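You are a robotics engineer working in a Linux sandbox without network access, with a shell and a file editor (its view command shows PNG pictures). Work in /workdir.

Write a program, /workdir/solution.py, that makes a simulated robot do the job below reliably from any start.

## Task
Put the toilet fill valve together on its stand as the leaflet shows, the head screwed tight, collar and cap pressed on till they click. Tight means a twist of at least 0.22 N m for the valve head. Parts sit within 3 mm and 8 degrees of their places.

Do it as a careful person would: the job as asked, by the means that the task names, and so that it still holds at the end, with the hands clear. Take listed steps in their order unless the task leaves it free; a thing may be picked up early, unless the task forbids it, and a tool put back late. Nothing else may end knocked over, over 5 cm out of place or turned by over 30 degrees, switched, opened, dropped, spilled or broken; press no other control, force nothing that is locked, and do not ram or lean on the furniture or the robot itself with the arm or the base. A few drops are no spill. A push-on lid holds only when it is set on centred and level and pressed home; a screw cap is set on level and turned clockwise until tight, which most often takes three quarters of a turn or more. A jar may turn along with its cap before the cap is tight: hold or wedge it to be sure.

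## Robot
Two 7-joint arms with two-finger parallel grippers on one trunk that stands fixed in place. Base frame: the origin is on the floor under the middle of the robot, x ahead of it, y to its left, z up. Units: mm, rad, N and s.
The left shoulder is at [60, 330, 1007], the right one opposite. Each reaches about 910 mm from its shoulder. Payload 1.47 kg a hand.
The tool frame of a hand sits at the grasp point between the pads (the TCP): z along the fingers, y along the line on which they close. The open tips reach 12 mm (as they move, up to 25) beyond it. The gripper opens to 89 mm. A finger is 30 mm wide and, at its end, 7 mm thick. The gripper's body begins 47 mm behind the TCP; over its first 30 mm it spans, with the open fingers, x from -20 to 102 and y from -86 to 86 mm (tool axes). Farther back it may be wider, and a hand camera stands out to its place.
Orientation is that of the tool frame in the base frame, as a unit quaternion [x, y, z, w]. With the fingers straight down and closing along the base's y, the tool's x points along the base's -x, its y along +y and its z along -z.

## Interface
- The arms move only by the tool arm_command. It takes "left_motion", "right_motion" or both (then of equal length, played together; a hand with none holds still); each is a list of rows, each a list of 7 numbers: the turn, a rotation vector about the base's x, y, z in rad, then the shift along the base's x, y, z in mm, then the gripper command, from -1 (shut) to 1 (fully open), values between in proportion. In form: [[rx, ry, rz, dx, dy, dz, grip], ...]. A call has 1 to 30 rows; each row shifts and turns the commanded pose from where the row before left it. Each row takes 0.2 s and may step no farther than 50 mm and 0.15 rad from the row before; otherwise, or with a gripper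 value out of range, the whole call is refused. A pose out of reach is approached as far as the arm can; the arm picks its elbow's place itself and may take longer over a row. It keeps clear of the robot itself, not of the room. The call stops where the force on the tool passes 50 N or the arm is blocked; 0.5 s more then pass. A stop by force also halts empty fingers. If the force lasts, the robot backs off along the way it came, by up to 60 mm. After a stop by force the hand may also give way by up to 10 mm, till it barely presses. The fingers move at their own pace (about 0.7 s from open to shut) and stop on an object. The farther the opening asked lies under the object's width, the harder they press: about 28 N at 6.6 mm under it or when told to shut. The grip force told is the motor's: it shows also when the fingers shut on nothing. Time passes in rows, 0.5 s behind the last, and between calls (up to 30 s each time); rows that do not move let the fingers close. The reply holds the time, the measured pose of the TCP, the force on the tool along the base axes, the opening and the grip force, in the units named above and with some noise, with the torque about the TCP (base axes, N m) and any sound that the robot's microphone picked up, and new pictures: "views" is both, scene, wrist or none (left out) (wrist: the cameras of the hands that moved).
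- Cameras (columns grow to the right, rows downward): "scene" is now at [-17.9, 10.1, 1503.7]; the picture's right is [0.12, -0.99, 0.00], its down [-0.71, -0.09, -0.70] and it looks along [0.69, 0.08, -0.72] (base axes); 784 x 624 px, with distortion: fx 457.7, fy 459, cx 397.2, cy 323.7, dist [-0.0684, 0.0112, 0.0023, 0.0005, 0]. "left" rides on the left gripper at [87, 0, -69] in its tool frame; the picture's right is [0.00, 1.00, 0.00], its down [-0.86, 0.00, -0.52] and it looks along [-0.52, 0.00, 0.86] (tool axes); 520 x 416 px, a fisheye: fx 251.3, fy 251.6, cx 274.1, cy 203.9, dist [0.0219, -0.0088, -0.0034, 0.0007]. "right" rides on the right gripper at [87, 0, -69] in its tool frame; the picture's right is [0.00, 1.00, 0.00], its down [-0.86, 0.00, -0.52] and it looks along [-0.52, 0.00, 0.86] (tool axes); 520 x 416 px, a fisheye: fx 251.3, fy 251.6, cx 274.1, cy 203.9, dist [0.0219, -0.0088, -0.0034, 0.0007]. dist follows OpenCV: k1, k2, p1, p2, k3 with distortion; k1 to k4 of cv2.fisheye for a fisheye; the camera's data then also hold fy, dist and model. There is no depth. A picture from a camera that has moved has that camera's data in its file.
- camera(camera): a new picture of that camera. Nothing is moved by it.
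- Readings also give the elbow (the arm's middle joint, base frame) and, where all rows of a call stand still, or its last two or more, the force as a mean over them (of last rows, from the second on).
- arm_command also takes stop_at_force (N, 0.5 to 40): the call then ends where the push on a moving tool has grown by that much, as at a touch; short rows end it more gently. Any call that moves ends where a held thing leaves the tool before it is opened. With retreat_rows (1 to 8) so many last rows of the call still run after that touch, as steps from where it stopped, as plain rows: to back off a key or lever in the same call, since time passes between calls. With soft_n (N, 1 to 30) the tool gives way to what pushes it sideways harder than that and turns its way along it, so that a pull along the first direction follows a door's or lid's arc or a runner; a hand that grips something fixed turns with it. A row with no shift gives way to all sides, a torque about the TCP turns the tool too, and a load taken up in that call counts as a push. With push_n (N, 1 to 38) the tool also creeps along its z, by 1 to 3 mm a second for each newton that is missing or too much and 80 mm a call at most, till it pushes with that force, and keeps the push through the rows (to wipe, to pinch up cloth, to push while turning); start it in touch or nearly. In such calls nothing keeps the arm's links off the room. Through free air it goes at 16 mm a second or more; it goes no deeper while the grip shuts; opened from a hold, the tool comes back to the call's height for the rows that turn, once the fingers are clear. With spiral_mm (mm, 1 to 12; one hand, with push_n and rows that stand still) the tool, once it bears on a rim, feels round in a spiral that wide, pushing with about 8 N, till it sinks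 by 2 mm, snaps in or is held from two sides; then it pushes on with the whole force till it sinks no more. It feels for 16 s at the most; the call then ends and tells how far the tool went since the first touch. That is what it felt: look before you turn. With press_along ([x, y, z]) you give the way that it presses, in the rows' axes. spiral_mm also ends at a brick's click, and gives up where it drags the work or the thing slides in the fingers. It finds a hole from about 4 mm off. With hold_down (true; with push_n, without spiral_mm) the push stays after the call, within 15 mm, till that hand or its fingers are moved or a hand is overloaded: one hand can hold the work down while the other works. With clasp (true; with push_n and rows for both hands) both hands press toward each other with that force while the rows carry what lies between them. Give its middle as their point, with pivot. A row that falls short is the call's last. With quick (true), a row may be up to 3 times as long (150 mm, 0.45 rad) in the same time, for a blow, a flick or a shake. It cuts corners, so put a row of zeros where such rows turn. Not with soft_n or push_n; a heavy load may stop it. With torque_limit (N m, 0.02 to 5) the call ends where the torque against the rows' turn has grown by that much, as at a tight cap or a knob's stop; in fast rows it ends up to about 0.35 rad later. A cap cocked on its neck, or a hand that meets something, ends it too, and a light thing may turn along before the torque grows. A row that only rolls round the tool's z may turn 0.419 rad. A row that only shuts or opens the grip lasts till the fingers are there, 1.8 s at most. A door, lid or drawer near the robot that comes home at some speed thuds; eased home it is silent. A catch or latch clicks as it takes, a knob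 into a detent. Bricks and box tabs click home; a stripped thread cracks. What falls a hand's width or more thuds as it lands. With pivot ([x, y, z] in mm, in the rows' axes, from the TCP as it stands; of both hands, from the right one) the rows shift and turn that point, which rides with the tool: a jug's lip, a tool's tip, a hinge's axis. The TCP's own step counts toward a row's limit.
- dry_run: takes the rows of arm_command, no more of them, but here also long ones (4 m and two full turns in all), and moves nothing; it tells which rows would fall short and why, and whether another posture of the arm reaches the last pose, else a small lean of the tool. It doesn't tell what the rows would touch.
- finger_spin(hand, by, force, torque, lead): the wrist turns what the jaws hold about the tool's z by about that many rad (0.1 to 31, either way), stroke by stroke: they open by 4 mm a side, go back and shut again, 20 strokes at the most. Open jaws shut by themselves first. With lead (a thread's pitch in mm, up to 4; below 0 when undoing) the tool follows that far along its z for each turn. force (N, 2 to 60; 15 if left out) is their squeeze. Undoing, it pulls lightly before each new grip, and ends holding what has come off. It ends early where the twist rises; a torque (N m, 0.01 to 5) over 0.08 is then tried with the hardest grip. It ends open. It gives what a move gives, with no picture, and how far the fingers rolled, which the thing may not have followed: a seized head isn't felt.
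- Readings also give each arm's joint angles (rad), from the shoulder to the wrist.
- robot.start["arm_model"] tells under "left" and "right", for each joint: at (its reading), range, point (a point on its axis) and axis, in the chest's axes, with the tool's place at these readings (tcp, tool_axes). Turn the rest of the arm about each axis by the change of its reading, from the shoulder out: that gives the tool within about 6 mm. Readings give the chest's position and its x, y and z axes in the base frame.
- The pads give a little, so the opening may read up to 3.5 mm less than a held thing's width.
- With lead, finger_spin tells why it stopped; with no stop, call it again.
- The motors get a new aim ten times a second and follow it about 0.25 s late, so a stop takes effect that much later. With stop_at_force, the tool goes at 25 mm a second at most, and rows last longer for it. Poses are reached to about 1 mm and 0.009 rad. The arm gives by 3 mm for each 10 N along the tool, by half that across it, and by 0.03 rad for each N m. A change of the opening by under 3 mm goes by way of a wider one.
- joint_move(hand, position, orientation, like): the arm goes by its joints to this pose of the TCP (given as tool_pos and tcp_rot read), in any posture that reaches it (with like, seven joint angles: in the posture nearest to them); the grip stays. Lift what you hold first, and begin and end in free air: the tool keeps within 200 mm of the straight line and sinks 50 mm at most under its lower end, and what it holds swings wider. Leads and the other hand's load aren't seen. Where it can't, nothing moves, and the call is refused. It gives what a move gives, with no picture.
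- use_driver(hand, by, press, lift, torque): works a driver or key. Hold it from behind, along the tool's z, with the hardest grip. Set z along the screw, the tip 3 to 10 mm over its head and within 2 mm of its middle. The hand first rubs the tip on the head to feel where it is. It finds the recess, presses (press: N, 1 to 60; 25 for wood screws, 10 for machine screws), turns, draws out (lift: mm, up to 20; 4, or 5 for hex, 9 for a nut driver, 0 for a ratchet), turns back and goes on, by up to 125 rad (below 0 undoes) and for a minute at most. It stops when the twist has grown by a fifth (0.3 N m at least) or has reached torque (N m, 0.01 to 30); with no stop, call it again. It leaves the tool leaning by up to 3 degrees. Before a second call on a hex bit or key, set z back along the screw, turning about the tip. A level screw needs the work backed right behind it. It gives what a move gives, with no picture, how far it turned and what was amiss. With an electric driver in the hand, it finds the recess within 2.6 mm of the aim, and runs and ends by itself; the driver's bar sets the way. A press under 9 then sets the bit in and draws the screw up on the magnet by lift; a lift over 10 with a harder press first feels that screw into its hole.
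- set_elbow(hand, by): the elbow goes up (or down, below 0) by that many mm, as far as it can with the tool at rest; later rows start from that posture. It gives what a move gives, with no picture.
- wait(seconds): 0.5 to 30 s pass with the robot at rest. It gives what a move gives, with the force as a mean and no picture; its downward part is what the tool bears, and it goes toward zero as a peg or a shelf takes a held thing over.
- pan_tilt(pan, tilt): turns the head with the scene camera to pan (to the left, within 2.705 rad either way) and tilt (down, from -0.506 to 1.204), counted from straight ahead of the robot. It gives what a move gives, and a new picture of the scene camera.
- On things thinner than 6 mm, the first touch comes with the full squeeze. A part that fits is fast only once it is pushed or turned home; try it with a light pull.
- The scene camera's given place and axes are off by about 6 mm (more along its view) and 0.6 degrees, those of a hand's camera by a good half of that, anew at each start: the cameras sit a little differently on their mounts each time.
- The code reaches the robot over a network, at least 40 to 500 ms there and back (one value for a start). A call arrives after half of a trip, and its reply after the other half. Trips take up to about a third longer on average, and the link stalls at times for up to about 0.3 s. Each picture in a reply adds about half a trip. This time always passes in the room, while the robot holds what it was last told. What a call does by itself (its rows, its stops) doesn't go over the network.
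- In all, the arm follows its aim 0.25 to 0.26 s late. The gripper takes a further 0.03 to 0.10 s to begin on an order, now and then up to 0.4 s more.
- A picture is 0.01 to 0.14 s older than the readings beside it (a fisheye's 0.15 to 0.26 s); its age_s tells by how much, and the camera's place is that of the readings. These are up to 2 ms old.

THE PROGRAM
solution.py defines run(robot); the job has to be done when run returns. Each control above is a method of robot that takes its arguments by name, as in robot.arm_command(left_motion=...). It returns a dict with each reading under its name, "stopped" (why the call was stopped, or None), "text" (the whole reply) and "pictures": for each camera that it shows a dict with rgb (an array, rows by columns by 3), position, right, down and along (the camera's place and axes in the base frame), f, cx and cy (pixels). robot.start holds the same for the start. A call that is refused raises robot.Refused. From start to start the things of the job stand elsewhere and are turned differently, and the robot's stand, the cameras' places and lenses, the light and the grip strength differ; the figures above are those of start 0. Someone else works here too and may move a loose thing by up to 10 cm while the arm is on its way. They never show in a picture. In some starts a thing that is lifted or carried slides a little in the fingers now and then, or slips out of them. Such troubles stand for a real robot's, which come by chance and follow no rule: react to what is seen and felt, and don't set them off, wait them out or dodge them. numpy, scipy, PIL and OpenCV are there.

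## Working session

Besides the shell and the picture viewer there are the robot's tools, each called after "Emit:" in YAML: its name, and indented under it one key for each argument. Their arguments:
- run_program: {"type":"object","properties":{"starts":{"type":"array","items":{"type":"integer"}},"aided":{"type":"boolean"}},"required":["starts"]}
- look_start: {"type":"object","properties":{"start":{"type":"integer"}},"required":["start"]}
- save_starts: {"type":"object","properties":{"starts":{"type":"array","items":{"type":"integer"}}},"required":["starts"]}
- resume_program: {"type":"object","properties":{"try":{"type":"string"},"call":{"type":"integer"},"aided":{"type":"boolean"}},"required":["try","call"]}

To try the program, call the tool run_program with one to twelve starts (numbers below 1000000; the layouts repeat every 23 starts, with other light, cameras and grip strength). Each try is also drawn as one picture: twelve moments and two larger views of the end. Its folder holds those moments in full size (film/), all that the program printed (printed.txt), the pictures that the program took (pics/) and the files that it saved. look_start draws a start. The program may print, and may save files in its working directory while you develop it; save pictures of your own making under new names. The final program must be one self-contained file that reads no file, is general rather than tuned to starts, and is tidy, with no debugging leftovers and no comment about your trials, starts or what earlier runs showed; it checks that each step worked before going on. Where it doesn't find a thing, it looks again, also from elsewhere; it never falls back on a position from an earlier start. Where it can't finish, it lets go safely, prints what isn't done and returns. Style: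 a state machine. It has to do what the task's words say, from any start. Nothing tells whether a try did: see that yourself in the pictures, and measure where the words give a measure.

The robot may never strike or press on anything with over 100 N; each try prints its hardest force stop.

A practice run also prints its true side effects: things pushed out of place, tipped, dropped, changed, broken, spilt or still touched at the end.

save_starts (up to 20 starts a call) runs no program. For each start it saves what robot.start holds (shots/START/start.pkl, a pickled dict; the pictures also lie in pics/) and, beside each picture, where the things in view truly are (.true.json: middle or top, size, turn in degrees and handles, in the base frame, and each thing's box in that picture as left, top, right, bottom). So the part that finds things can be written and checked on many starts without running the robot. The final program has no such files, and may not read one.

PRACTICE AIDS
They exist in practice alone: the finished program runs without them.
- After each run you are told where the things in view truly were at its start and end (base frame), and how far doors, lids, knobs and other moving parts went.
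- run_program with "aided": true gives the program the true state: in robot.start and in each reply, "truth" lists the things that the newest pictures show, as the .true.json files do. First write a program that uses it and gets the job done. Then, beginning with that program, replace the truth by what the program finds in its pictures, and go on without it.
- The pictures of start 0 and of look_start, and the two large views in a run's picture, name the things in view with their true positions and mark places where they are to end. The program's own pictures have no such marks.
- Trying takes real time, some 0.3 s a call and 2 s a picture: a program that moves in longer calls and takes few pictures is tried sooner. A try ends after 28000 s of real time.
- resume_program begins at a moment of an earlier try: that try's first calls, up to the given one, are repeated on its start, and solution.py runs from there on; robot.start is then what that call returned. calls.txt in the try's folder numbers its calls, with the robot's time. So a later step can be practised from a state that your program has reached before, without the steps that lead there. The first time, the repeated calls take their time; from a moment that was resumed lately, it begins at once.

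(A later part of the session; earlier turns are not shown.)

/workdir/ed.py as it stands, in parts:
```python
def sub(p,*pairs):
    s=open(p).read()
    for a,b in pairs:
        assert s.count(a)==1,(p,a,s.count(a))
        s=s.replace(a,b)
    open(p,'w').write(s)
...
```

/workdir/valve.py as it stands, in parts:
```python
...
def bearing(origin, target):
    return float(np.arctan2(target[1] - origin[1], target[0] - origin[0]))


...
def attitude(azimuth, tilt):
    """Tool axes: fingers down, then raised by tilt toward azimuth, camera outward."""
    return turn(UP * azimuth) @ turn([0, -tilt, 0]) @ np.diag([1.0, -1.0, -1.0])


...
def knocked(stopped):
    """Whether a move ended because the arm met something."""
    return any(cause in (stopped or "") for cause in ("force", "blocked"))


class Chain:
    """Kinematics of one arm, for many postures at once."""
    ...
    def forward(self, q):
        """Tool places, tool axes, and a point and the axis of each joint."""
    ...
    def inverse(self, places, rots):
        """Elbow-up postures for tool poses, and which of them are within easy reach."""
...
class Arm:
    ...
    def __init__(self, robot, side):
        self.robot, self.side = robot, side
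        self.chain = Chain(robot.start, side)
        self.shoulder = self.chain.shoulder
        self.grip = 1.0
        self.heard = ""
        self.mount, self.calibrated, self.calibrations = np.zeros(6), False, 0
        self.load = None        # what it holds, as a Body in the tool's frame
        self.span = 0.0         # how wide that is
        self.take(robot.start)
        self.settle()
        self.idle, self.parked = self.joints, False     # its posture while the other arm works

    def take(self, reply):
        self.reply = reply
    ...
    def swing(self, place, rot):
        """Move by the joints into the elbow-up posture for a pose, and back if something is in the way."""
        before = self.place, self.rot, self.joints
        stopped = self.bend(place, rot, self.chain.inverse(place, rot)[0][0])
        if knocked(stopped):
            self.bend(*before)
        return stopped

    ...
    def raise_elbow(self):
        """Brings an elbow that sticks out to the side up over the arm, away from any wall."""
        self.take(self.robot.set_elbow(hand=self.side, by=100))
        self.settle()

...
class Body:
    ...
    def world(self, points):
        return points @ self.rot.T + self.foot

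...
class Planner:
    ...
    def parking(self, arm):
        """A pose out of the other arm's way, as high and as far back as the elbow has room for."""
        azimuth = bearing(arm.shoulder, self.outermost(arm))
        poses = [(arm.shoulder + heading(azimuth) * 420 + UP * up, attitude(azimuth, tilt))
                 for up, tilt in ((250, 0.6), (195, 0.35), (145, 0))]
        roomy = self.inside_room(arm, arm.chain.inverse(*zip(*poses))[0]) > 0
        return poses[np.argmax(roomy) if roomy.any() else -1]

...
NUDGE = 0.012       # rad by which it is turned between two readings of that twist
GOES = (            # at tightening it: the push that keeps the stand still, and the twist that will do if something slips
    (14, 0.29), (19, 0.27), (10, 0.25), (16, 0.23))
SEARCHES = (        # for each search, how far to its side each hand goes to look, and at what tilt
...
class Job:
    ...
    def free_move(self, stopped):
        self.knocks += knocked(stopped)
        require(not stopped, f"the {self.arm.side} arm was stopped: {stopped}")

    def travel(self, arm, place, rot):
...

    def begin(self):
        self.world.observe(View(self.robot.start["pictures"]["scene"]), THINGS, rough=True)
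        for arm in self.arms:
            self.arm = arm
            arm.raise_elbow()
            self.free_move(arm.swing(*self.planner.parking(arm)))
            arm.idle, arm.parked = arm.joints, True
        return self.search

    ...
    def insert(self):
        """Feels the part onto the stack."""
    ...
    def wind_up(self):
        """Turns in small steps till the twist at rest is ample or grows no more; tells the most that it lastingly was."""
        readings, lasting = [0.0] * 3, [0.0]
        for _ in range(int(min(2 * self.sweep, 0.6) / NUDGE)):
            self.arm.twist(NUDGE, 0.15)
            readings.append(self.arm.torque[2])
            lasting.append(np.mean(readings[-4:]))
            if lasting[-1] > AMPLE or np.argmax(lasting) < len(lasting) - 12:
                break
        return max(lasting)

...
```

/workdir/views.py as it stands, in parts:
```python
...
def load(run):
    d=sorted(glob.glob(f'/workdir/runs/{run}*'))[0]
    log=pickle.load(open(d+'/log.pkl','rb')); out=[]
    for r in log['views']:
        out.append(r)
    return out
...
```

View /workdir/m.png

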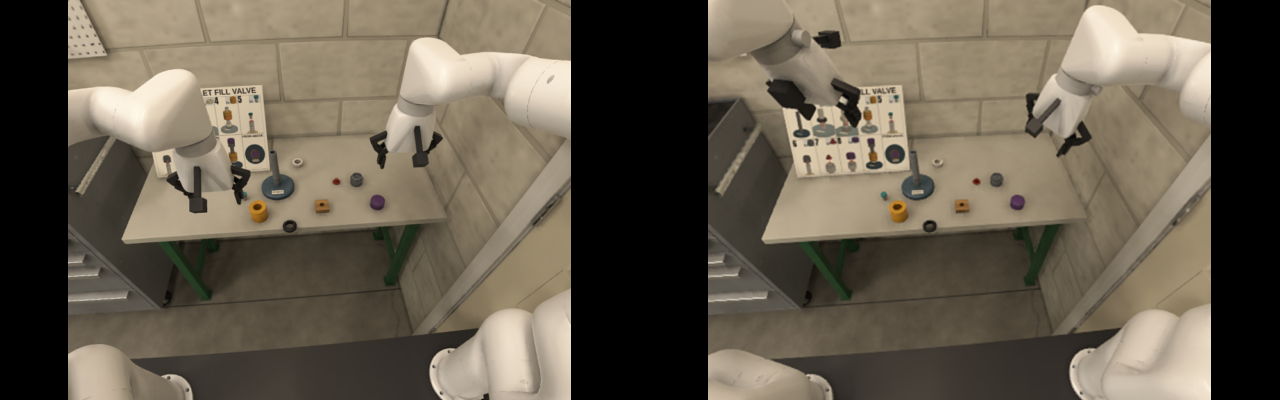

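```bash
cd /workdir; export OMP_NUM_THREADS=1; cat > /tmp/e2.py <<'E'
import pickle,numpy as np,sys,glob,os
sys.path.insert(0,'/workdir')
from valve import *
np.set_printoptions(precision=2,suppress=True,linewidth=220)
seen={}
for d in sorted(glob.glob('shots/*'),key=lambda s:int(s.split('/')[1])):
    n=int(d.split('/')[1])
    if not os.path.exists(d+'/start.pkl'): continue
    s=pickle.load(open(d+'/start.pkl','rb'))
    if n%23 in seen and n%23 not in (4,11): continue
    seen[n%23]=1
    out=[]
    for side,sg in (('left',1),('right',-1)):
        c=Chain(s,side); q=np.array(s[side+'_joint angles'])
        tcp,tool,P,_=c.forward(q[None])
        g=c.inverse(tcp[0],tool[0])[0][0]
        g[6]+=2*np.pi*np.round((q[6]-g[6])/2/np.pi)
        T,_,PP,_=c.forward(np.linspace(q,g,12))
        out.append(f"{side[0]} q={q[:3]} q6={q[6]:.2f}->{g[6]:.2f} elbow0={sg*P[0,3,1]:.0f} max={(sg*PP[:,3,1]).max():.0f} end={sg*PP[-1,3,1]:.0f} j2 {sg*P[0,2,1]:.0f} max {(sg*PP[:,2,1]).max():.0f} wander={np.linalg.norm(T-tcp,axis=1).max():.0f}")
    print(n,n%23,' | '.join(out))
print(c.low,c.high)
E
python3 /tmp/e2.py; cat runs/042_start211/printed.txt | head; grep -l "blocked" runs/*/log.txt runs/*/printed.txt
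```

```text
0 0 l q=[ 0.56 -0.18 -0.09] q6=-2.67->-2.68 elbow0=335 max=335 end=330 j2 358 max 358 wander=0 | r q=[ 0.82 -0.36 -0.19] q6=-2.49->-2.55 elbow0=376 max=376 end=359 j2 405 max 405 wander=1
1 1 l q=[ 0.9  -0.32 -0.24] q6=-2.46->-2.53 elbow0=373 max=373 end=353 j2 403 max 403 wander=1 | r q=[ 0.94 -0.63 -0.52] q6=-2.63->-2.95 elbow0=456 max=456 end=349 j2 470 max 470 wander=11
2 2 l q=[ 1.34 -0.43 -0.82] q6=-2.47->-2.76 elbow0=427 max=427 end=341 j2 450 max 450 wander=18 | r q=[ 0.58 -0.36 -0.22] q6=-2.74->-2.81 elbow0=370 max=370 end=347 j2 387 max 387 wander=1
3 3 l q=[-0.92 -0.28  0.26] q6=2.46->2.53 elbow0=297 max=315 end=315 j2 266 max 286 wander=1 | r q=[ 0.68 -0.59 -0.36] q6=-2.75->-2.96 elbow0=420 max=420 end=349 j2 432 max 432 wander=5
4 4 l q=[ 0.67 -0.33 -0.26] q6=-2.70->-2.78 elbow0=370 max=370 end=345 j2 389 max 389 wander=1 | r q=[ 0.5  -0.38 -0.15] q6=-2.77->-2.82 elbow0=366 max=366 end=348 j2 382 max 382 wander=1
5 5 l q=[ 0.91 -0.14 -0.38] q6=-2.60->-2.64 elbow0=336 max=336 end=323 j2 362 max 362 wander=1 | r q=[ 0.67 -0.41 -0.43] q6=-2.82->-2.98 elbow0=393 max=393 end=339 j2 403 max 403 wander=4
6 6 l q=[ 0.89 -0.3  -0.23] q6=-2.46->-2.52 elbow0=368 max=368 end=350 j2 398 max 398 wander=1 | r q=[ 1.42 -0.49 -0.87] q6=-2.43->-2.77 elbow0=443 max=443 end=342 j2 467 max 467 wander=24
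7 7 l q=[ 1.18 -0.45 -0.68] q6=-2.53->-2.79 elbow0=427 max=427 end=346 j2 449 max 449 wander=13 | r q=[ 0.93 -0.16 -0.42] q6=-2.60->-2.66 elbow0=343 max=343 end=325 j2 368 max 368 wander=2
8 8 l q=[ 0.91 -0.14 -0.38] q6=-2.60->-2.64 elbow0=336 max=336 end=323 j2 362 max 362 wander=1 | r q=[ 0.35 -0.45 -0.07] q6=-2.85->-2.88 elbow0=361 max=361 end=350 j2 374 max 374 wander=0
9 9 l q=[ 0.59 -0.25 -0.15] q6=-2.69->-2.72 elbow0=348 max=348 end=338 j2 370 max 370 wander=0 | r q=[ 0.61 -0.34 -0.22] q6=-2.72->-2.79 elbow0=367 max=367 end=346 j2 386 max 386 wander=1
10 10 l q=[ 0.61 -0.16 -0.14] q6=-2.65->-2.67 elbow0=333 max=333 end=328 j2 357 max 357 wander=0 | r q=[ 0.53 -0.47 -0.02] q6=-2.63->-2.64 elbow0=375 max=375 end=372 j2 398 max 398 wander=0
11 11 l q=[ 0.93 -0.17 -0.41] q6=-2.60->-2.66 elbow0=343 max=343 end=326 j2 369 max 369 wander=2 | r q=[ 1.49 -0.42 -0.88] q6=-2.43->-2.72 elbow0=423 max=423 end=338 j2 450 max 450 wander=22
12 12 l q=[ 0.47 -0.12  0.03] q6=-2.64->-2.64 elbow0=321 max=322 end=322 j2 346 max 347 wander=0 | r q=[ 1.32 -0.71 -0.72] q6=-2.43->-2.91 elbow0=495 max=495 end=350 j2 516 max 516 wander=28
13 13 l q=[ 0.67 -0.26 -0.02] q6=-2.49->-2.50 elbow0=345 max=345 end=344 j2 376 max 376 wander=0 | r q=[ 1.16 -0.61 -0.66] q6=-2.52->-2.88 elbow0=467 max=467 end=351 j2 485 max 485 wander=17
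14 14 l q=[0.49 0.27 0.32] q6=-2.32->-2.38 elbow0=256 max=256 end=243 j2 293 max 293 wander=2 | r q=[-1.34 -0.64  0.07] q6=1.85->1.89 elbow0=199 max=203 end=203 j2 159 max 163 wander=0
15 15 l q=[ 1.09 -0.56 -0.43] q6=-2.41->-2.65 elbow0=442 max=442 end=374 j2 468 max 468 wander=7 | r q=[ 0.94 -0.32 -0.27] q6=-2.44->-2.52 elbow0=373 max=373 end=352 j2 404 max 404 wander=1
16 16 l q=[ 1.06 -0.37 -0.38] q6=-2.42->-2.55 elbow0=393 max=393 end=357 j2 423 max 423 wander=3 | r q=[ 1.38 -0.61 -0.81] q6=-2.42->-2.82 elbow0=472 max=472 end=348 j2 494 max 494 wander=26
17 17 l q=[ 0.74 -0.21 -0.26] q6=-2.65->-2.69 elbow0=347 max=347 end=333 j2 371 max 371 wander=1 | r q=[ 1.44 -0.41 -0.9 ] q6=-2.44->-2.73 elbow0=422 max=422 end=338 j2 446 max 446 wander=21
18 18 l q=[ 0.64 -0.24 -0.2 ] q6=-2.68->-2.72 elbow0=349 max=349 end=336 j2 371 max 371 wander=1 | r q=[ 0.62 -0.34 -0.22] q6=-2.72->-2.79 elbow0=367 max=367 end=345 j2 386 max 386 wander=1
19 19 l q=[0.66 0.03 0.17] q6=-2.31->-2.31 elbow0=286 max=286 end=285 j2 324 max 324 wander=0 | r q=[-1.22 -0.42  0.62] q6=2.46->2.69 elbow0=244 max=311 end=311 j2 218 max 289 wander=10
20 20 l q=[ 1.07 -0.47 -0.4 ] q6=-2.42->-2.61 elbow0=418 max=418 end=367 j2 446 max 446 wander=5 | r q=[ 1.11 -0.54 -0.44] q6=-2.40->-2.63 elbow0=438 max=438 end=372 j2 465 max 465 wander=7
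21 21 l q=[ 0.48 -0.02  0.09] q6=-2.57->-2.57 elbow0=305 max=305 end=305 j2 333 max 334 wander=0 | r q=[ 1.13 -0.67 -0.72] q6=-2.58->-3.00 elbow0=481 max=481 end=341 j2 494 max 494 wander=23
22 22 l q=[ 0.87 -0.27 -0.2 ] q6=-2.46->-2.51 elbow0=359 max=359 end=346 j2 391 max 391 wander=1 | r q=[ 0.35 -0.43 -0.06] q6=-2.84->-2.86 elbow0=358 max=358 end=350 j2 371 max 371 wander=0
57 11 l q=[ 1.23 -0.41 -0.72] q6=-2.52->-2.76 elbow0=418 max=418 end=343 j2 440 max 440 wander=13 | r q=[ 1.98 -0.7  -1.52] q6=-2.62->-3.05 elbow0=481 max=481 end=328 j2 503 max 503 wander=162
73 4 l q=[ 0.95 -0.36 -0.48] q6=-2.62->-2.78 elbow0=393 max=393 end=344 j2 414 max 414 wander=5 | r q=[ 0.69 -0.33 -0.28] q6=-2.69->-2.78 elbow0=371 max=371 end=344 j2 390 max 390 wander=1
80 11 l q=[ 1.21 -0.36 -0.79] q6=-2.63->-2.86 elbow0=407 max=407 end=335 j2 427 max 427 wander=15 | r q=[-1.05  0.64  1.49] q6=-2.63->-3.05 elbow0=460 max=460 end=323 j2 483 max 483 wander=78
[-3.05 -2.02 -3.05 -0.05 -3.05 -1.66 -3.05] [3.05 2.06 3.05 3.16 3.05 3.11 3.05]
The fill valve is put together.
runs/035_start4/log.txt
runs/037_start57/log.txt
runs/047_start326/log.txt
runs/005_start3/printed.txt
runs/016_start0/printed.txt
```

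```bash
cd /workdir; export OMP_NUM_THREADS=1; cat verify.py; python3 verify.py 047 2>&1 | cut -c1-260
```

```text
import pickle,sys,glob,re,numpy as np
Z={'cone washer':767,'lock collar':783,'float cup':816,'inlet filter':899,'valve head':909,'valve seal':928,'valve cap':930}
for d in sorted(glob.glob('runs/'+sys.argv[1]+'_*')):
    log=pickle.load(open(d+'/log.pkl','rb')); last={}
    for v in log['views']:
        s=v['truth'].get('valve stand')
        for n,t in v['truth'].items():
            if n in Z and s: last[n]=(np.hypot(*np.subtract(t['centre'],s['centre'])[:2]),t['centre'][2]-Z[n],t['tilt'])
    bad={n:np.round(x,1).tolist() for n,x in last.items() if x[0]>2.5 or abs(x[1])>1.5 or (x[2]>4 and not(n=='float cup' and x[2]>176))}
    T=open(d+'/log.txt').read()
    ramps=[' '.join(f"{float(m)*100:.0f}" for m in re.findall(r'r=-0.01 .* Tz=(\S+) w=4',part.split('\n== ')[0])) for part in T.split('== tighten')[1:]]
    print(d[5:],'BAD' if bad or len(last)<7 else 'ok',bad or '',re.findall(r'twist of (\S+)',T),ramps,'sounds',re.findall(r'heard: (\w+)',T))
047_start316 ok  ['0.37'] ['18 32 41 39 36'] sounds ['snap', 'snap']
047_start317 ok  ['0.37'] ['16 27 30 35 41 41'] sounds ['snap', 'snap']
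047_start318 ok  ['0.39'] ['21 47 41 46'] sounds ['snap', 'snap']
047_start319 ok  ['0.36'] ['22 27 24 26 30 37 32 34 43'] sounds ['snap', 'snap']
047_start320 ok  ['0.37'] ['16 23 26 27 27 28 32 32 35 36 34 35 44'] sounds ['snap', 'snap']
047_start321 ok  ['0.35'] ['16 24 22 21 27 18 30 32 34 33 34 38 33 22 28 27 28 32 26 20 20 15 26 23'] sounds ['snap', 'snap']
047_start322 ok  ['0.38'] ['21 22 26 27 40 41 42'] sounds ['snap', 'thud', 'snap']
047_start323 ok  ['0.38'] ['17 27 22 23 24 25 18 25 17 13 8 23 22 21 19 31 25', '20 21 22 27 20 14 22 18 17 22 13 20 17 20 8 19', '27 31 42 40 37'] sounds ['snap', 'snap']
047_start324 ok  ['0.37'] ['19 30 47 32 40'] sounds ['snap', 'snap']
047_start325 ok  ['0.36'] ['17 28 35 37 37 36'] sounds ['snap', 'snap']
047_start326 ok  ['0.38'] ['14 20 20 29 28 35 36 33 28 38 37 37 41'] sounds ['snap', 'snap']
047_start327 ok  ['0.36'] ['21 19 26 27 37 30 43 36'] sounds ['snap', 'snap']
```

```bash
cd /workdir; export OMP_NUM_THREADS=1; cp -r src src_v8a; python3 - <<'E'
from ed import *
sub(G,('''GOES = (            # at tightening it: the push that keeps the stand still, and the twist that will do if something slips
    (14, 0.29), (19, 0.27), (10, 0.25), (16, 0.23))''','''GOES = (            # at tightening it: the push that keeps the stand still, and the twist that will do at a slip
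    (11, 0.29), (16, 0.27), (8, 0.25), (13, 0.23))'''),
('''        self.knocks += knocked(stopped)
''','''        self.knocks += knocked(stopped)
        self.arm.cramped |= "blocked" in (stopped or "")
'''),
('''    def begin(self):
        self.world.observe''','''    def begin(self):
        """Brings each elbow in over its arm, away from any wall, and only then takes the hand back."""
        self.world.observe'''),
('''            arm.raise_elbow()
''','''            arm.raise_elbow()
            self.free_move(arm.swing(arm.place, attitude(bearing(arm.shoulder, arm.place), 0)))
'''),
('''"""Turns in small steps till the twist at rest is ample or grows no more; tells the most that it lastingly was."""''','''"""Turns in small steps till the twist at rest is ample or grows no more; tells its highest lasting value."""'''))
sub(B,('''        self.idle, self.parked = self.joints, False     # its posture while the other arm works
''','''        self.idle, self.parked = self.joints, False     # its posture while the other arm works
        self.cramped = False    # whether it has met something that no camera showed
'''),
('''        """Brings an elbow that sticks out to the side up over the arm, away from any wall."""
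''',''))
sub(F,('''        return poses[np.argmax(roomy) if roomy.any() else -1]''','''        return poses[np.argmax(roomy) if roomy.any() and not arm.cramped else -1]'''))
E
sh build.sh; awk 'length>120{print FILENAME": "FNR}' valve.py; python3 -m pyflakes valve.py 2>/dev/null; cp stub.py solution.py; cat src/c_view.py
```

```text
# ---------------------------------------------------------------- pictures

def finger_tip(width):
    """How far the finger tips reach beyond the TCP at an opening."""
    return np.sqrt(55.0 ** 2 - (width / 2 - 8.9) ** 2) - 30.0


def box(xs, ys, zs):
    return np.stack(np.meshgrid(xs, ys, zs, indexing="ij"), -1).reshape(-1, 3).astype(float)


def pick_pixels(image, pixels):
    """Values of an image at an array of pixel places."""
    flat = pixels.reshape(len(pixels), -1, 2).astype(np.float32)
    return cv2.remap(image, flat, None, cv2.INTER_LINEAR).reshape(pixels.shape[:-1] + image.shape[2:])


class View:
    """A picture with its camera; mount is the camera's turn and shift from its given place."""

    def __init__(self, picture, mount=np.zeros(6), arm=None):
        self.image = cv2.GaussianBlur(picture["rgb"].astype(np.float32), (0, 0), 0.6)
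        self.given = (np.array(picture["position"], float),
                      np.array([picture["right"], picture["down"], picture["along"]], float))
        self.focal = np.array([picture["f"], picture.get("fy", picture["f"])])
        self.centre = np.array([picture["cx"], picture["cy"]])
        self.dist = np.array(picture.get("dist", np.zeros(5)), float)
        self.fisheye = picture.get("model") == "fisheye"
        self.remount(mount)
        self.free = self.free_pixels(arm)

    def remount(self, mount):
        place, axes = self.given
        self.place, self.axes = place + mount[3:] @ axes, turn(mount[:3]) @ axes

    def project(self, points):
        local = (points - self.place) @ self.axes.T
        flat, k = local[..., :2], self.dist
        if self.fisheye:
            angle = np.arctan2(np.linalg.norm(flat, axis=-1), local[..., 2])[..., None]
            flat = unit(flat) * angle * np.polyval([*k[3::-1], 1], angle ** 2)
        else:
            flat = np.clip(flat / np.maximum(local[..., 2:], 1.0), -2, 2)
            square = np.sum(flat ** 2, axis=-1, keepdims=True)
            skew = k[[3, 2]]
            flat = flat * (np.polyval([k[4], k[1], k[0], 1], square) + 2 * (flat @ skew)[..., None]) + square * skew
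        return flat * self.focal + self.centre

    def free_pixels(self, arm):
        """One where the picture shows the room, not the lens's rim or the camera's own hand."""
        free = np.zeros(self.image.shape[:2], np.float32)
        free[3:-3, 3:-3] = 1
        if self.fisheye:
            rows, columns = np.indices(free.shape)
            free[np.hypot(columns - self.centre[0], rows - self.centre[1]) > 1.05 * self.focal[0]] = 0
        if arm is not None:
            half, tip = arm.width / 2, finger_tip(arm.width)
            finger = box((-16, 16), (half - 0.5, half + 13), (tip + 1, tip - 40))
            link = np.r_[box((-18, 18), (max(half - 6, 6), half + 18), (tip - 34,)), box((-18, 18), (8, 90), (-62,))]
            palm = box((-20, 29), (-55, 55), (-45, -90))
            for corners in (finger, finger * [1, -1, 1], link, link * [1, -1, 1], palm):
                between = np.linspace(corners[:, None], corners[None], 7).reshape(-1, 3)
                pixels = self.project(between @ arm.rot.T + arm.place)
                cv2.fillConvexPoly(free, cv2.convexHull(pixels.round().astype(np.int32)), 0)
        return free


# ---------------------------------------------------------------- round things and their outlines

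class Shape:
    """A solid of revolution: its section as (radius, height) corners, and the corners that show as rims."""

    def __init__(self, section, rims):
        self.section, self.rims = np.array(section, float), np.array(rims, float)
        self.radius, self.height = self.section.max(0)
        self.solid = np.zeros((int(self.height * 4) + 9, int(self.radius * 4) + 9), np.uint8)
        cv2.fillPoly(self.solid, [(self.section * 4 + [0, 4]).round().astype(np.int32)], 1)
        self.solid = cv2.erode(self.solid, np.ones((5, 5), np.uint8))

    def rim_lines(self):
        """Points on the rims, and the rims' directions there."""
        ring = np.array([heading(angle) for angle in np.linspace(0, 2 * np.pi, 60, endpoint=False)])
        points = np.concatenate([ring * radius + UP * height for radius, height in self.rims])
        return points, np.cross(UP, points)

    def side_lines(self, eye):
        """Points on the lines where an eye sees the outer walls end, and the lines' directions."""
        points, ways = [np.zeros((0, 3))], [np.zeros((0, 3))]
        for (radius, height), (wider, higher) in zip(self.section, np.diff(self.section, axis=0)):
            grazing = (radius + wider * (eye[2] - height) / max(higher, 1)) / np.hypot(*eye[:2])
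            for side in (1, -1) if higher > 5 and abs(grazing) < 0.9 else ():
                out = heading(bearing((0, 0), eye) + side * np.arccos(grazing))
                shares = np.linspace(0.1, 0.9, int(higher / 1.5))[:, None]
                points.append(out * (radius + wider * shares) + UP * (height + higher * shares))
                ways.append(out * wider + UP * higher + 0 * shares)
        return np.concatenate(points), np.concatenate(ways)

    def holds(self, points):
        """Which of these points, in the shape's own frame, lie inside it."""
        column = np.minimum(np.hypot(points[..., 0], points[..., 1]) * 4, self.solid.shape[1] - 1)
        row = np.clip(points[..., 2] * 4 + 4.5, 0, self.solid.shape[0] - 1)
        return self.solid[row.astype(int), column.astype(int)] > 0


@dataclass
class Body:
    """A shape with the middle of its foot at a place, its axis along the last column of rot."""
    shape: Shape
    foot: np.ndarray
    rot: np.ndarray = field(default_factory=lambda: np.eye(3))

    def world(self, points):
        return points @ self.rot.T + self.foot

    def within(self, origin, axes):
        """The same body in another frame."""
        return Body(self.shape, (self.foot - origin) @ axes, axes.T @ self.rot)

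    def screen(self, points, eye):
        """For each point, the height on the body that an eye sees in its stead, or -1 if the point is not hidden."""
        ways, size = unit(eye - points), np.hypot(self.shape.radius, self.shape.height / 2)
        nearest = np.sum((self.world(UP * self.shape.height / 2) - points) * ways, 1, keepdims=True)
        first, last = np.maximum(nearest - size, 0.5), np.maximum(nearest + size, 0.5)
        depths = first + (last - first) * np.linspace(1, 0, int(40 + size / 2)) ** 1.5
        rays = (points[:, None] + ways[:, None] * depths[..., None] - self.foot) @ self.rot
        inside = self.shape.holds(rays)
        return np.where(inside.any(1), rays[np.arange(len(rays)), inside.argmax(1), 2], -1)

    def hides(self, points, eye):
        return self.screen(points, eye) > -1

    def lowest(self):
        """The height of its lowest point."""
        rise = self.rot[2, 2]
        return self.foot[2] + (self.shape.section @ [-np.sqrt(max(1 - rise ** 2, 0)), rise]).min()

    def outline(self, view, others=()):
        """Visible points of its edges, in its own frame, and the edges' normals in the picture."""
        points, ways = self.shape.rim_lines()
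        if abs(self.rot[2, 2]) < 0.9:
            side_points, side_ways = self.shape.side_lines((view.place - self.foot) @ self.rot)
            points, ways = np.r_[points, side_points], np.r_[ways, side_ways]
        pixels = view.project(self.world(points))
        along = unit(view.project(self.world(points + 0.01 * ways)) - pixels)
        seen = pick_pixels(view.free, pixels) > 0.99
        for body in (self, *others):
            seen &= ~body.hides(self.world(points), view.place)
        return points[seen], along[seen, ::-1] * [1, -1]


def contrast(view, pixels, normals):
    """Change of colour across a line through each pixel, as a share of the brightness there."""
    ahead, behind = (pick_pixels(view.image, pixels + side * normals) for side in (0.6, -0.6))
    return np.linalg.norm(ahead - behind, axis=-1) / np.sqrt(60 * (ahead + behind).mean(-1) + 600)


def nearest_edges(view, pixels, normals, reach):
    """The edge near each pixel along its normal, and a weight for it."""
    offsets = np.arange(-reach - 0.5, reach + 0.6, 0.5)
    steps = contrast(view, pixels[:, None] + normals[:, None] * offsets[:, None], normals[:, None])
    before, middle, after = steps[:, :-2], steps[:, 1:-1], steps[:, 2:]
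    peaks = middle * (middle >= before) * (middle > after) * np.exp(-(offsets[1:-1] / reach) ** 2)
    best = np.arange(len(pixels)), peaks.argmax(1)
    bend = np.minimum(before + after - 2 * middle, -1e-6)[best]
    found = offsets[1:-1][best[1]] + np.clip(0.25 * (before - after)[best] / bend, -0.25, 0.25)
    weights = np.clip((middle[best] - 0.025) / 0.1, 0, 1) * (peaks[best] > 0)
    return pixels + normals * found[:, None], weights


def edge_score(view, body, others=()):
    """How well a body's outline lies on edges, from 0 to 1."""
    points, normals = body.outline(view, others)
    if len(points) < 12:
        return 0.0
    return float(nearest_edges(view, view.project(body.world(points)), normals, 1.5)[1].mean())


def edge_length(view, body, others):
    """How much more of a body's outline lies on edges than chance would have it, in lengths of its girth."""
    points, normals = body.outline(view, others)
    if len(points) < 12:
        return -1.0
    pixels, slack = view.project(body.world(points)), max(1, 250 / np.linalg.norm(view.place - body.foot))
    edges, weights = nearest_edges(view, pixels, normals, 1.5 * slack)
    close = np.exp(-0.5 * np.sum((edges - pixels) ** 2, 1) / (0.6 * slack) ** 2)
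    return float((weights * close - 0.3) @ np.hypot(points[:, 0], points[:, 1])) / body.shape.radius / 60


def ripple(view, body, count):
    """How clearly so many teeth show round the bore at a body's foot, from 0 to 1."""
    if (view.place - body.foot) @ body.rot[:, 2] > 0:
        return 0.0
    angles, bore = np.linspace(0, 2 * np.pi, 128, endpoint=False), body.shape.rims[:, 0].min()
    rings = np.array([[heading(angle) * (bore + out) for angle in angles] for out in (-0.7, 0, 0.7)])
    shades = pick_pixels(view.image, view.project(body.world(rings))).mean((0, 2))
    waves = np.abs(np.fft.rfft(shades)) / (shades.sum() + 1)
    noise = waves[count + np.array([-3, -2, 2, 3])].mean()
    return float(np.clip((waves[count] - 1.5 * noise - 0.003) / 0.008, 0, 1))


def best_shift(view, bodies, others, reach):
    """The level shift of these bodies, up to reach, that lays their outlines best on edges."""
    outlines = [body.outline(view, [b for b in (*bodies, *others) if b is not body]) for body in bodies]
    points = np.concatenate([body.world(outline[0]) for body, outline in zip(bodies, outlines)])
    normals = np.concatenate([outline[1] for outline in outlines])
    if len(points) < 12:
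        return np.zeros(3)
    steps = np.linspace(-reach, reach, 2 * int(min(reach * 1.5, 20)) + 1)
    shifts = box(steps, steps, [0])
    pixels = view.project(points + shifts[:, None])
    scores = np.tanh(contrast(view, pixels, normals) / 0.12) * pick_pixels(view.free, pixels)
    return shifts[scores.mean(1).argmax()]


def softened(misses):
    """Misses in pixels, scaled for a least-squares fit so that the large ones count for little."""
    return 0.5 * np.sign(misses) * np.sqrt(np.log1p((misses / 0.4) ** 2))


def fit_outlines(arrange, slack, others=()):
    """Fits parameters, each expected within its slack of zero, so that outlines lie on edges.

    arrange(parameters) gives a list of (view, bodies). Returns the parameters and
    the share of the outlines that found an edge.
    """
    slack = np.asarray(slack, float)
    values, support = np.zeros(len(slack)), 0.0

    def sightings(parameters):
        return [(view, body, bodies) for view, bodies in arrange(parameters) for body in bodies]

    def misses(parameters):
        return [np.sum((view.project(body.world(points)) - edges) * normals, 1)
                for (view, body, _), (points, normals, edges, _) in zip(sightings(parameters), matches)]

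    for reach in (3.0, 2.0, 1.5, 1.5):
        matches = []
        for view, body, bodies in sightings(values):
            points, normals = body.outline(view, [b for b in (*bodies, *others) if b is not body])
            pixels = view.project(body.world(points))
            found = nearest_edges(view, pixels, normals, reach) if len(points) else (pixels, [])
            matches.append((points, normals, *found))
        weights = np.concatenate([match[3] for match in matches])
        if weights.sum() < 10:
            return values, 0.0
        values = least_squares(lambda v: np.r_[softened(np.concatenate(misses(v)) * weights), v / slack],
                               values, x_scale=slack, max_nfev=12).x
        support = float(np.mean((np.abs(np.concatenate(misses(values))) < 0.8) & (weights > 0.15)))
    return values, support
```

```bash
cd /workdir; cat src/d_things.py src/e_world.py
```

```text
# ---------------------------------------------------------------- the things of the job

YAWS = np.arange(16) * np.pi / 8
AXES = np.array([UP, -UP, *map(heading, YAWS)])     # the ways that a loose part's top may point


@dataclass(eq=False)
class Kind:
    """What a thing looks like and, for a part, how it is held and where it goes."""
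    name: str
    shape: Shape
    colour: tuple       # log brightness, red over green and blue over green, against the table
    face: tuple         # inner radius, outer radius and height of the face that shows from above
    width: float = 0    # between the pads
    low: float = 0      # the fingers' lowest corner, above the foot
    entry: float = 0    # height of the foot above the table where the part meets the stack
    rest: float = 0     # where it comes to rest by itself
    seat: float = 0     # where it is home
    fixing: str = ""
    waist: float = 0    # height of its widest stretch, where it is held once it has fallen over
    lying: float = np.pi / 2    # its lean when it lies on its side
    steady: float = 0.6         # a lean from which it surely falls back on its foot
    teeth: int = 0              # round the bore at its foot
    painted: float = 0          # the height from which on it has its colour
    reversible: bool = False    # whether both of its ends are alike

    @property
    def ring(self):
        return self.entry - self.rest > 50

    @property
    def face_points(self):
        inner, outer, height = self.face
        return np.array([heading(angle) * radius + UP * height
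                         for angle in np.arange(0, 6.2, 0.4) for radius in np.linspace(inner, outer, 3)])

    def colour_height(self, lean):
        """How high above the table its colour shows when it rests at a lean."""
        return {0: self.face[2], np.pi: self.shape.height - self.painted}.get(lean, 1.4 * self.shape.radius)

    def resting(self, place, lean=0.0, yaw=0.0):
        """The thing on the table with its waist over a place, its top leaning toward yaw."""
        rot = turn(UP * yaw) @ turn([0, lean, 0])
        sunk = Body(self.shape, place - rot[:, 2] * self.waist, rot)
        return Body(self.shape, sunk.foot + UP * (place[2] - sunk.lowest()), rot)


STAND = Kind("stand",
             Shape([(0, 0), (58, 0), (58, 13), (54, 20), (11.8, 20), (11.8, 165), (7.2, 165), (7.2, 141), (0, 141)],
                   [(58, 0), (58, 13.2), (11.9, 165), (7.2, 165)]),
             (-0.62, -0.17, 0.15), (30, 54, 20))
HOLDER = Kind("filter holder", Shape([(0, 0), (31, 0), (31, 17), (0, 17)], []), (-0.35, 0.23, -0.37), (9, 21, 17))
WASHER = Kind("cone washer",
              Shape([(12.5, 0), (22, 0), (22, 6.5), (16.5, 14), (12.5, 14)],
                    [(21.8, 0), (21.8, 6.5), (12.5, 14), (12.5, 0)]),
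              (-1.25, 0.01, 0.0), (13, 21, 10), width=43, low=2, entry=165, rest=20, seat=20, waist=4, steady=1.3)
COLLAR = Kind("lock collar",
              Shape([(12.3, 0), (19.5, 0), (19.5, 16), (12.3, 16)], [(19.5, 16), (12.2, 16), (19.5, 0), (12.2, 0)]),
              (0.17, -0.01, 0.01), (13.5, 18.5, 16), width=38.5, low=2.5, entry=165, rest=37, seat=35, fixing="click",
              waist=8, steady=0.8, teeth=18)
CUP = Kind("float cup",
           Shape([(13, 0), (27.4, 0), (27.4, 49.6), (15, 50), (13, 48)],
                 [(27.4, 49.6), (12.9, 48), (27.4, 0), (13, 0)]),
           (-0.27, 0.22, -0.72), (16, 26, 50), width=54, low=20, entry=165, rest=51, seat=51, waist=25, steady=0.5,
           reversible=True)
FILTER = Kind("inlet filter",
              Shape([(0, 0), (6.3, 0), (6.3, 20), (10.2, 20), (10.2, 29), (0, 29)], [(10.2, 28.7), (10, 20), (6, 0)]),
              (-0.44, -0.52, 0.07), (0, 8.5, 29), width=20.4, low=21.5, entry=165, rest=145, seat=145,
              waist=24.5, lying=1.38, steady=0.1, painted=20)
HEAD = Kind("valve head",
            Shape([(0, 18), (12.3, 18), (12.3, 0), (22, 0), (22, 20), (23.5, 23),
                   (18.5, 28), (18.8, 34), (15, 34), (15, 28), (0, 28)],
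                  [(23.5, 23), (18.8, 33.7), (15, 33.7), (22, 0), (2.9, 28.3), (12.3, 0)]),
            (-0.57, -0.04, 0.09), (0, 20, 29), width=46, low=8, entry=165, rest=158, seat=152, fixing="screw",
            waist=16, lying=1.5, steady=0.5)
SEAL = Kind("valve seal",
            Shape([(0, 0), (14, 0), (14, 2.5), (6, 2.5), (6, 17), (0, 17)], [(13.9, 2), (5.6, 16), (13.9, 0)]),
            (-1.09, 0.84, -0.10), (0, 11.5, 4), width=12.6, low=7.5, entry=186, rest=180, seat=180,
            waist=1.5, lying=2.11, steady=0.8)
CAP = Kind("valve cap",
           Shape([(0, 22), (20.3, 22), (20.3, 0), (23.7, 0), (23.7, 24.5), (14, 27), (0, 28)],
                 [(23.6, 24.5), (23.8, 0), (20.3, 0)]),
           (-0.61, 0.30, 0.53), (0, 21, 26), width=47.5, low=8, entry=186, rest=177, seat=176, fixing="click", waist=12)
PARTS = (WASHER, COLLAR, CUP, FILTER, HEAD, SEAL, CAP)     # in the leaflet's order
THINGS = (STAND, *PARTS, HOLDER)
CELL = 2.5


def annulus(inner, outer):
    steps = np.arange(-int(outer / CELL) - 1, int(outer / CELL) + 2) * CELL
    radii = np.hypot(steps[:, None], steps)
    kernel = np.clip((outer - radii) / CELL + 0.5, 0, 1) * np.clip((radii - inner) / CELL + 0.5 + (inner == 0), 0, 1)
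    return (kernel / kernel.sum()).astype(np.float32)


class Colours:
    """A picture's colours as they differ from the table's, which is sampled at the given places."""

    def __init__(self, view, table_places):
        log = np.log(view.image + 8)
        tone = np.dstack([log.mean(2), log[..., 0] - log[..., 1], log[..., 2] - log[..., 1]])
        pixels = view.project(table_places)
        samples = pick_pixels(tone, pixels)[pick_pixels(view.free, pixels) > 0.99]
        if len(samples) < 30:
            samples = tone[::16, ::16][view.free[::16, ::16] > 0]
        near = np.linalg.norm((samples[:, None] - samples[::5]) / [0.15, 0.03, 0.03], axis=2) < 1
        tone -= np.median(samples[near[:, near.sum(0).argmax()]], 0)
        plain = (np.abs(tone[..., 1:]) < 0.05).all(2) & (np.abs(tone[..., 0] + 0.1) < 0.35)
        weight = plain * view.free
        light = cv2.blur(weight * tone[..., 0], (61, 61)) / (cv2.blur(weight, (61, 61)) + 0.02)
        tone[..., 0] -= np.minimum(light, 0.08)
        self.view, self.shade, self.table = view, tone[..., 0].copy(), weight * (np.abs(tone[..., 0] + 0.1) < 0.18)
        odds = {kind: self.odds(tone, kind.colour) for kind in THINGS}
        total = sum(odds.values()) + sum(self.odds(tone, (shade, 0, 0)) for shade in (-0.03, -0.25, -0.5)) + 0.01
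        self.likeness = {kind: (odds[kind] / total * view.free).astype(np.float32) for kind in THINGS}
        distance = max(view.place[2] - table_places[0, 2], 120)
        self.likeness[COLLAR] = self.paleness(tone, int(26 * view.focal[0] / distance))

    def paleness(self, tone, width):
        """Where something of the table's hue and less than a width across is brighter than the table round it."""
        disc = cv2.getStructuringElement(cv2.MORPH_ELLIPSE, (width, width))
        ground = cv2.morphologyEx(self.shade, cv2.MORPH_OPEN, disc)
        hue = np.exp(-0.5 * (np.linalg.norm(tone[..., 1:], axis=2) / 0.07) ** 4)
        return np.clip((self.shade - np.maximum(ground, -0.05) - 0.04) / 0.08, 0, 1) * hue * self.view.free

    @staticmethod
    def odds(tone, colour):
        vivid = np.hypot(*colour[1:])
        spread = [0.03 + 0.2 * abs(colour[0]) + 0.2 * vivid, 0.03 + 0.17 * vivid, 0.03 + 0.17 * vivid]
        misfit = (tone - np.float32(colour)) / np.float32(spread)
        return np.exp(-0.5 * np.einsum("ijk,ijk->ij", misfit, misfit))

    def shares(self, kind, foot):
        """How much plain table shows where this thing's face would be, and how much of that is in view."""
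        pixels = self.view.project(foot + kind.face_points)
        table = pick_pixels(self.table, pixels) * (1 - pick_pixels(self.likeness[kind], pixels))
        return table.mean(), pick_pixels(self.view.free, pixels).mean()

    def shown(self, kind, body, others):
        """How much the visible part of a body's face has the colour of its kind."""
        points = body.world(kind.face_points)
        pixels = self.view.project(points)
        seen = pick_pixels(self.view.free, pixels) > 0.99
        for other in others:
            seen &= ~other.hides(points, self.view.place)
        return np.sum(pick_pixels(self.likeness[kind], pixels) * seen) / max(seen.sum(), 10)

    def overlap(self, kind, body):
        """How well a body covers the patch that has its kind's colour, from 0 to 1."""
        view, middle = self.view, body.world(UP * kind.waist)
        size, way = np.hypot(body.shape.radius, body.shape.height / 2) + 8, unit(middle - view.place)
        across, steps = unit(np.cross(way, view.axes[1])), np.linspace(-1.2, 1.2, 36) * size
        backdrop = box(steps, steps, [size]) @ np.array([across, np.cross(way, across), way]) + middle
        like, free = (pick_pixels(image, view.project(backdrop)) for image in (self.likeness[kind], view.free))
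        covered = (body.screen(backdrop, view.place) >= kind.painted) * free
        return np.minimum(like, covered).sum() / (np.maximum(like, covered).sum() + 1)

    def spots(self, kind, feet, upright):
        """Where on a grid of places this kind of thing shows: (score, foot)."""
        inner, outer, height = kind.face
        pixels = self.view.project(feet + UP * height)
        like, table, free = (pick_pixels(image, pixels) for image in (self.likeness[kind], self.table, self.view.free))
        around = annulus(kind.shape.radius + 6, kind.shape.radius + 20)
        seen = np.maximum(cv2.filter2D(free, -1, around), 0.5)
        score = cv2.filter2D(like, -1, annulus(inner, outer))
        if not upright:
            shade, whole = pick_pixels(self.shade, pixels), annulus(0, kind.shape.radius + 6)
            variance = cv2.filter2D(shade ** 2, -1, whole) - cv2.filter2D(shade, -1, whole) ** 2
            disc, rim = (cv2.filter2D(like, -1, annulus(*band)) for band in ((0, outer), (0.7 * outer, 1.15 * outer)))
            score = np.max([score, disc, rim], 0) * np.clip(variance / 0.003, 0, 1)
            table = np.maximum(table, pick_pixels(self.likeness[STAND], pixels))
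        score -= cv2.filter2D(like, -1, around) / seen
        score *= np.clip(cv2.filter2D(table, -1, around) / seen / 0.6, 0.2, 1)
        peaks = (score > (0.15 if upright else 0.08)) & (score == cv2.dilate(score, np.ones((13, 13))))
        return list(zip(score[peaks].tolist(), feet[peaks]))

# ---------------------------------------------------------------- where things are

@dataclass(eq=False)
class Guess:
    """A place where a thing may be, and how it rests there."""
    foot: np.ndarray
    evidence: float
    votes: np.ndarray = field(default_factory=lambda: 0.02 * AXES @ UP)     # for each way that its top may point
    lean: float = 0.0
    yaw: float = 0.0
    trust: float = 1.0      # less after each time that the place was tried in vain

    def confirm(self, score):
        """Adds a sighting; weak ones, however many, never make a thing certain."""
        score *= self.trust
        self.evidence = max(self.evidence, min(self.evidence + score, max(score, 6 * score ** 2), 2.0))

    def weigh(self, stances, eye):
        """Adds a picture's scores for the ways it may rest; a near picture counts for more."""
        weight = min((200 / np.linalg.norm(eye - self.foot)) ** 2, 2)
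        self.votes = self.votes * (1 - weight / 4) + weight * np.array([stance[0] for stance in stances])
        _, self.foot, self.lean, self.yaw = stances[self.votes.argmax()]


class World:
    """What is known of the table, the loose things on it and the stack on the stand."""

    def __init__(self, pan):
        self.table = 740.0      # a usual table, until the hand cameras have measured it
        self.ahead = pan
        self.guesses = {kind: [] for kind in THINGS}
        self.vacated = []       # where parts stood before they were touched
        self.stack = {}         # the parts on the stand, with the heights of their feet
        self.upset = {}         # the parts that may have fallen over, with the places where they were last known

    def best(self, kind):
        return max(self.guesses[kind], key=lambda guess: guess.evidence, default=None)

    def where(self, kind, evidence=0.4):
        best = self.best(kind)
        return self.grounded(kind, best.foot) if best and best.evidence > evidence else None

    def grounded(self, kind, places):
        """The places below these where a thing comes to rest: on the table or, after a fall, on the stand's base."""
        _, outer, height = STAND.face
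        on_base = kind in self.upset and apart(places, self.middle()) < outer
        return places * [1, 1, 0] + np.multiply.outer(self.table + height * on_base, UP)

    def body(self, kind):
        return kind.resting(self.where(kind), self.best(kind).lean, self.best(kind).yaw)

    def loose(self):
        places = {kind: self.where(kind, 0.25) for kind in THINGS if kind not in self.stack}
        return {kind: foot for kind, foot in places.items() if foot is not None}

    def spread(self):
        """Places on the table where things were set out, and so have room round them."""
        untouched = [foot for kind, foot in self.loose().items() if kind not in self.upset]
        return np.array([self.middle(), *untouched, *self.vacated])

    def note(self, kind, foot):
        self.guesses[kind] = [] if foot is None else [Guess(foot, 1.5)]

    def disturb(self, kind, place):
        """Notes that a part may fall over at a place."""
        if kind not in self.upset and self.where(kind) is not None:
            self.vacated.append(self.where(kind))
        self.upset[kind] = at_height(place, self.table)

    def expect(self, kind, body):
        """Notes a part that is let go over the table, where it may fall either way."""
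        self.disturb(kind, body.foot)
        self.guesses[kind] = [Guess(body.world(UP * kind.waist), 1.5, 0.25 * AXES @ body.rot[:, 2])]

    def doubt(self, kind):
        """Drops the best guess at where a thing is."""
        if best := self.best(kind):
            best.evidence, best.trust = 0, best.trust * 0.75

    def middle(self):
        stand = self.where(STAND, 0.25)
        return heading(self.ahead) * 700 + UP * self.table if stand is None else stand

    def taken(self, kind, place, margin):
        """Whether another thing is known to stand at a place."""
        return any(apart(place, foot) < other.shape.radius + margin
                   for other, foot in self.loose().items() if other is not kind)

    def stack_bodies(self, foot):
        return [Body(STAND.shape, foot)] + [Body(kind.shape, foot + UP * height) for kind, height in self.stack.items()]

    def stack_height(self):
        return max([STAND.shape.height] + [height + kind.shape.height for kind, height in self.stack.items()])

    def colours(self, view):
        around = bearing((0, 0), self.middle()) + np.linspace(-0.45, 0.45, 30)
        return Colours(view, np.array([heading(a) * d + UP * self.table for a in around for d in range(580, 800, 18)]))

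    def observe(self, view, kinds, held=(), rough=False):
        """Weighs a picture's evidence on where these things are, and tells which of them it shows.

        A rough picture only adds hints.
        """
        colours, shown = self.colours(view), []
        for kind in kinds:
            guesses, sightings = self.guesses[kind], self.sightings(colours, kind, held)
            seen_again = []
            for score, foot, stances in sightings:
                slack = 40 if rough else 25 if stances else 14
                near = [guess for guess in guesses if apart(guess.foot, foot) < slack]
                if not near:
                    near = [Guess(foot, 0.0)]
                    guesses += near
                if not rough and score > min(0.35, near[0].evidence / 2) and near[0] not in seen_again:
                    near[0].foot = foot
                    if stances:
                        near[0].weigh(stances, view.place)
                near[0].confirm(score * (0.6 if rough else 1))
                seen_again.append(near[0])
            if rough:
                continue
            best = max([sighting[0] for sighting in sightings], default=0)
            for guess in guesses:
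                if guess not in seen_again:
                    table, free = colours.shares(kind, self.grounded(kind, guess.foot))
                    if table > 0.8:
                        guess.evidence = 0
                    elif free > 0.8 and best > 0.4:
                        guess.evidence = min(guess.evidence, best / 2)
            guesses[:] = [guess for guess in guesses if guess.evidence > 0 or guess.trust < 1]
            if self.best(kind) in seen_again:
                shown.append(kind)
        return shown

    def sightings(self, colours, kind, held):
        """Places with a thing's colour, scored by how well its outline fits: (score, foot, an upset part's stances)."""
        steps = np.arange(-600, 600, CELL)
        feet = self.grounded(kind, box(steps, steps, [0]).reshape(len(steps), -1, 3) + self.middle())
        spots = colours.spots(kind, feet, kind not in self.upset)
        found = (self.fallen_sightings if kind in self.upset else self.upright_sightings)(colours, kind, spots, held)
        return sorted((sighting for sighting in found if sighting[0] > 0.12), key=lambda sighting: -sighting[0])

    def upright_sightings(self, colours, kind, spots, held):
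        for score, foot in sorted(spots, key=lambda spot: -spot[0])[:4]:
            if kind is STAND:
                foot, support = locate(colours.view, self.stack_bodies(foot), held, 12)
                yield score * np.sqrt(support), foot, None
            elif kind is not HOLDER:
                foot, support = locate(colours.view, [Body(kind.shape, foot)], held, 5)
                yield score * support, foot, None
            elif not self.taken(kind, foot, 20):
                yield score, foot, None

    def fallen_sightings(self, colours, kind, spots, held):
        """A part that fell is rarely far off, and may be where it is expected even if its colour hardly shows."""
        spots = [(np.sqrt(score) * (0.6 + 0.4 * np.exp(-(apart(foot, self.upset[kind]) / 200) ** 2)), foot)
                 for score, foot in spots]
        found, expected = [], self.where(kind)
        for score, foot in sorted(spots, key=lambda spot: -spot[0])[:6]:
            ray = foot + UP * kind.face[2] - colours.view.place
            stances = score_stances(colours, kind, foot, at_height(ray, 0) / ray[2], held)
            found.append(self.judged(kind, score, stances))
        if expected is not None and not any(score > 0.4 and apart(foot, expected) < 10 for score, foot, _ in found):
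            found.append(self.judged(kind, 0.6, score_stances(colours, kind, expected, np.zeros(3), held)))
        return found

    def judged(self, kind, score, stances):
        fit, foot, _, _ = max(stances, key=lambda stance: stance[0])
        chance = 0.9 - 5 / kind.shape.radius        # the outline of a small part never fits as well
        doubtful = foot[2] < self.table + 1 and self.taken(kind, foot, -8)
        return score * np.clip((fit - chance) / 0.8, 0, 1) * (0.5 if doubtful else 1), foot, stances

    def height_on_stand(self, view, kind, low, high):
        """How high, between two heights, a part sits on the stand if it shows there; refines the stand's place too."""
        colours, foot = self.colours(view), self.where(STAND)

        def bodies(shift, height):
            stack = {**self.stack, kind: height}
            return [Body(each.shape, foot + shift + UP * z) for each, z in {STAND: 0, **stack}.items()]

        shift = best_shift(view, bodies(0, low)[:-1], bodies(0, low)[-1:], 6)
        scores = {}
        for height in np.arange(low, high + 0.1, 1.5):
            *below, part = bodies(shift, height)
            scores[height] = colours.shown(kind, part, below) * edge_score(view, part, below)
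        height = max(scores, key=scores.get)
        if scores[height] < (0.12 if high - low < 6 else 0.27):
            return None
        values, _ = fit_outlines(lambda v: [(view, bodies(shift + [*v[:2], 0], height + v[2]))], [3, 3, 1.5])
        self.note(STAND, foot + shift + [*values[:2], 0])
        return float(np.clip(height + values[2], low, high))


def locate(view, bodies, others, reach):
    """Slides upright bodies together over the table till their outlines fit; gives the first one's foot."""
    def moved(shift):
        return [Body(body.shape, body.foot + shift, body.rot) for body in bodies]

    rough = best_shift(view, bodies, others, reach)
    fine, support = fit_outlines(lambda v: [(view, moved(rough + [*v, 0]))], [4, 4], others)
    return bodies[0].foot + rough + [*fine, 0], support


def score_stances(colours, kind, near, parallax, others):
    """For each way that a part's top may point, its best fit near a place: (score, place, lean, yaw).

    The place is off by the parallax for each mm by which the part's colour shows higher than when it is upright.
    """
    view = colours.view

    def scored(place, lean, yaw):
        body = kind.resting(place, lean, yaw)
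        score = edge_length(view, body, others) + colours.overlap(kind, body)
        if kind.teeth:
            score += 0.6 * ripple(view, body, kind.teeth) - 0.15 * (lean == np.pi)
        if kind.reversible and body.rot[:, 2] @ near < 0:
            score -= 1      # its end that is up, or away from the robot, counts as its top
        return score, place, lean, yaw

    def refined(_, place, lean, yaw):
        def pose(v):
            return place + [*v[:2], 0], lean, yaw + v[2]

        values, _ = fit_outlines(lambda v: [(view, [kind.resting(*pose(v))])], [4, 4, 0.25], others)
        return scored(*pose(values))

    poses = [(0.0, 0.0), (np.pi, 0.0)] + [(kind.lying, yaw) for yaw in YAWS]
    starts = [near + parallax * (kind.colour_height(lean) - kind.face[2]) for lean, _ in poses]
    stances = [scored(start + best_shift(view, [kind.resting(start, *pose)], others, 12), *pose)
               for start, pose in zip(starts, poses)]
    likely = [0, 1, *2 + np.argsort([-stance[0] for stance in stances[2:]])[:4]]
    if max(stance[0] for stance in stances) < 0.4:
        return stances
    return [refined(*stance) if index in likely else stance for index, stance in enumerate(stances)]


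def fit_held(view, body, hinge):
    """Where a held part is in the picture: it may have shifted, and pivoted about the line between the pads."""
    def posed(v):
        rot = turn(hinge * v[3])
        middle = body.world(UP * body.shape.height / 2)
        return Body(body.shape, middle + v[:3] + rot @ (body.foot - middle), rot @ body.rot)

    rough = np.r_[best_shift(view, [body], (), 3), 0]
    fine, support = fit_outlines(lambda v: [(view, [posed(rough + v)])], [1.5, 1.5, 0.5, 0.004])
    return posed(rough + fine), support


def trace(view, foot, bodies_at, reach):
    """Points on the stack's rims, from its foot, and the pixels where a picture shows them."""
    near, _ = locate(view, bodies_at(foot), (), reach)

    def posed(v):
        rot = turn([v[3], v[4], 0])
        return [Body(body.shape, near + v[:3] + rot @ (body.foot - near), rot) for body in bodies_at(near)]

    bodies = posed(fit_outlines(lambda v: [(view, posed(v))], [6, 6, 8, 0.02, 0.02])[0])
    outlines = [body.outline(view, [b for b in bodies if b is not body])[0] for body in bodies]
    points = np.concatenate([plain.world(points) for plain, points in zip(bodies_at(np.zeros(3)), outlines)])
    return points, view.project(np.concatenate([body.world(points) for body, points in zip(bodies, outlines)]))


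def calibrate(views, foot, bodies_at, table_slack):
    """A hand camera's true mount and the stand's foot, from pictures of the stand; also the misfit in pixels."""
    def misses(v):
        for view in views:
            view.remount(v[:6])
        return [(view.project(points + foot + v[6:]) - pixels).ravel() / np.sqrt(len(points))
                for view, (points, pixels) in zip(views, traces)]

    def weighed(v):
        return np.concatenate([2.5 * miss / (1 + miss @ miss) ** 0.25 for miss in misses(v)] + [v / slack])

    slack, values = np.array([0.007] * 3 + [3.5, 3.5, 6, 30, 30, table_slack]), np.zeros(9)
    for reach in (14, 6, 3):
        traces = [trace(view, foot + values[6:], bodies_at, reach) for view in views]
        values = least_squares(weighed, values, x_scale=slack).x
        misfit = np.linalg.norm(np.concatenate(misses(values))) / np.sqrt(len(views))
    return values[:6], foot + values[6:], misfit
```

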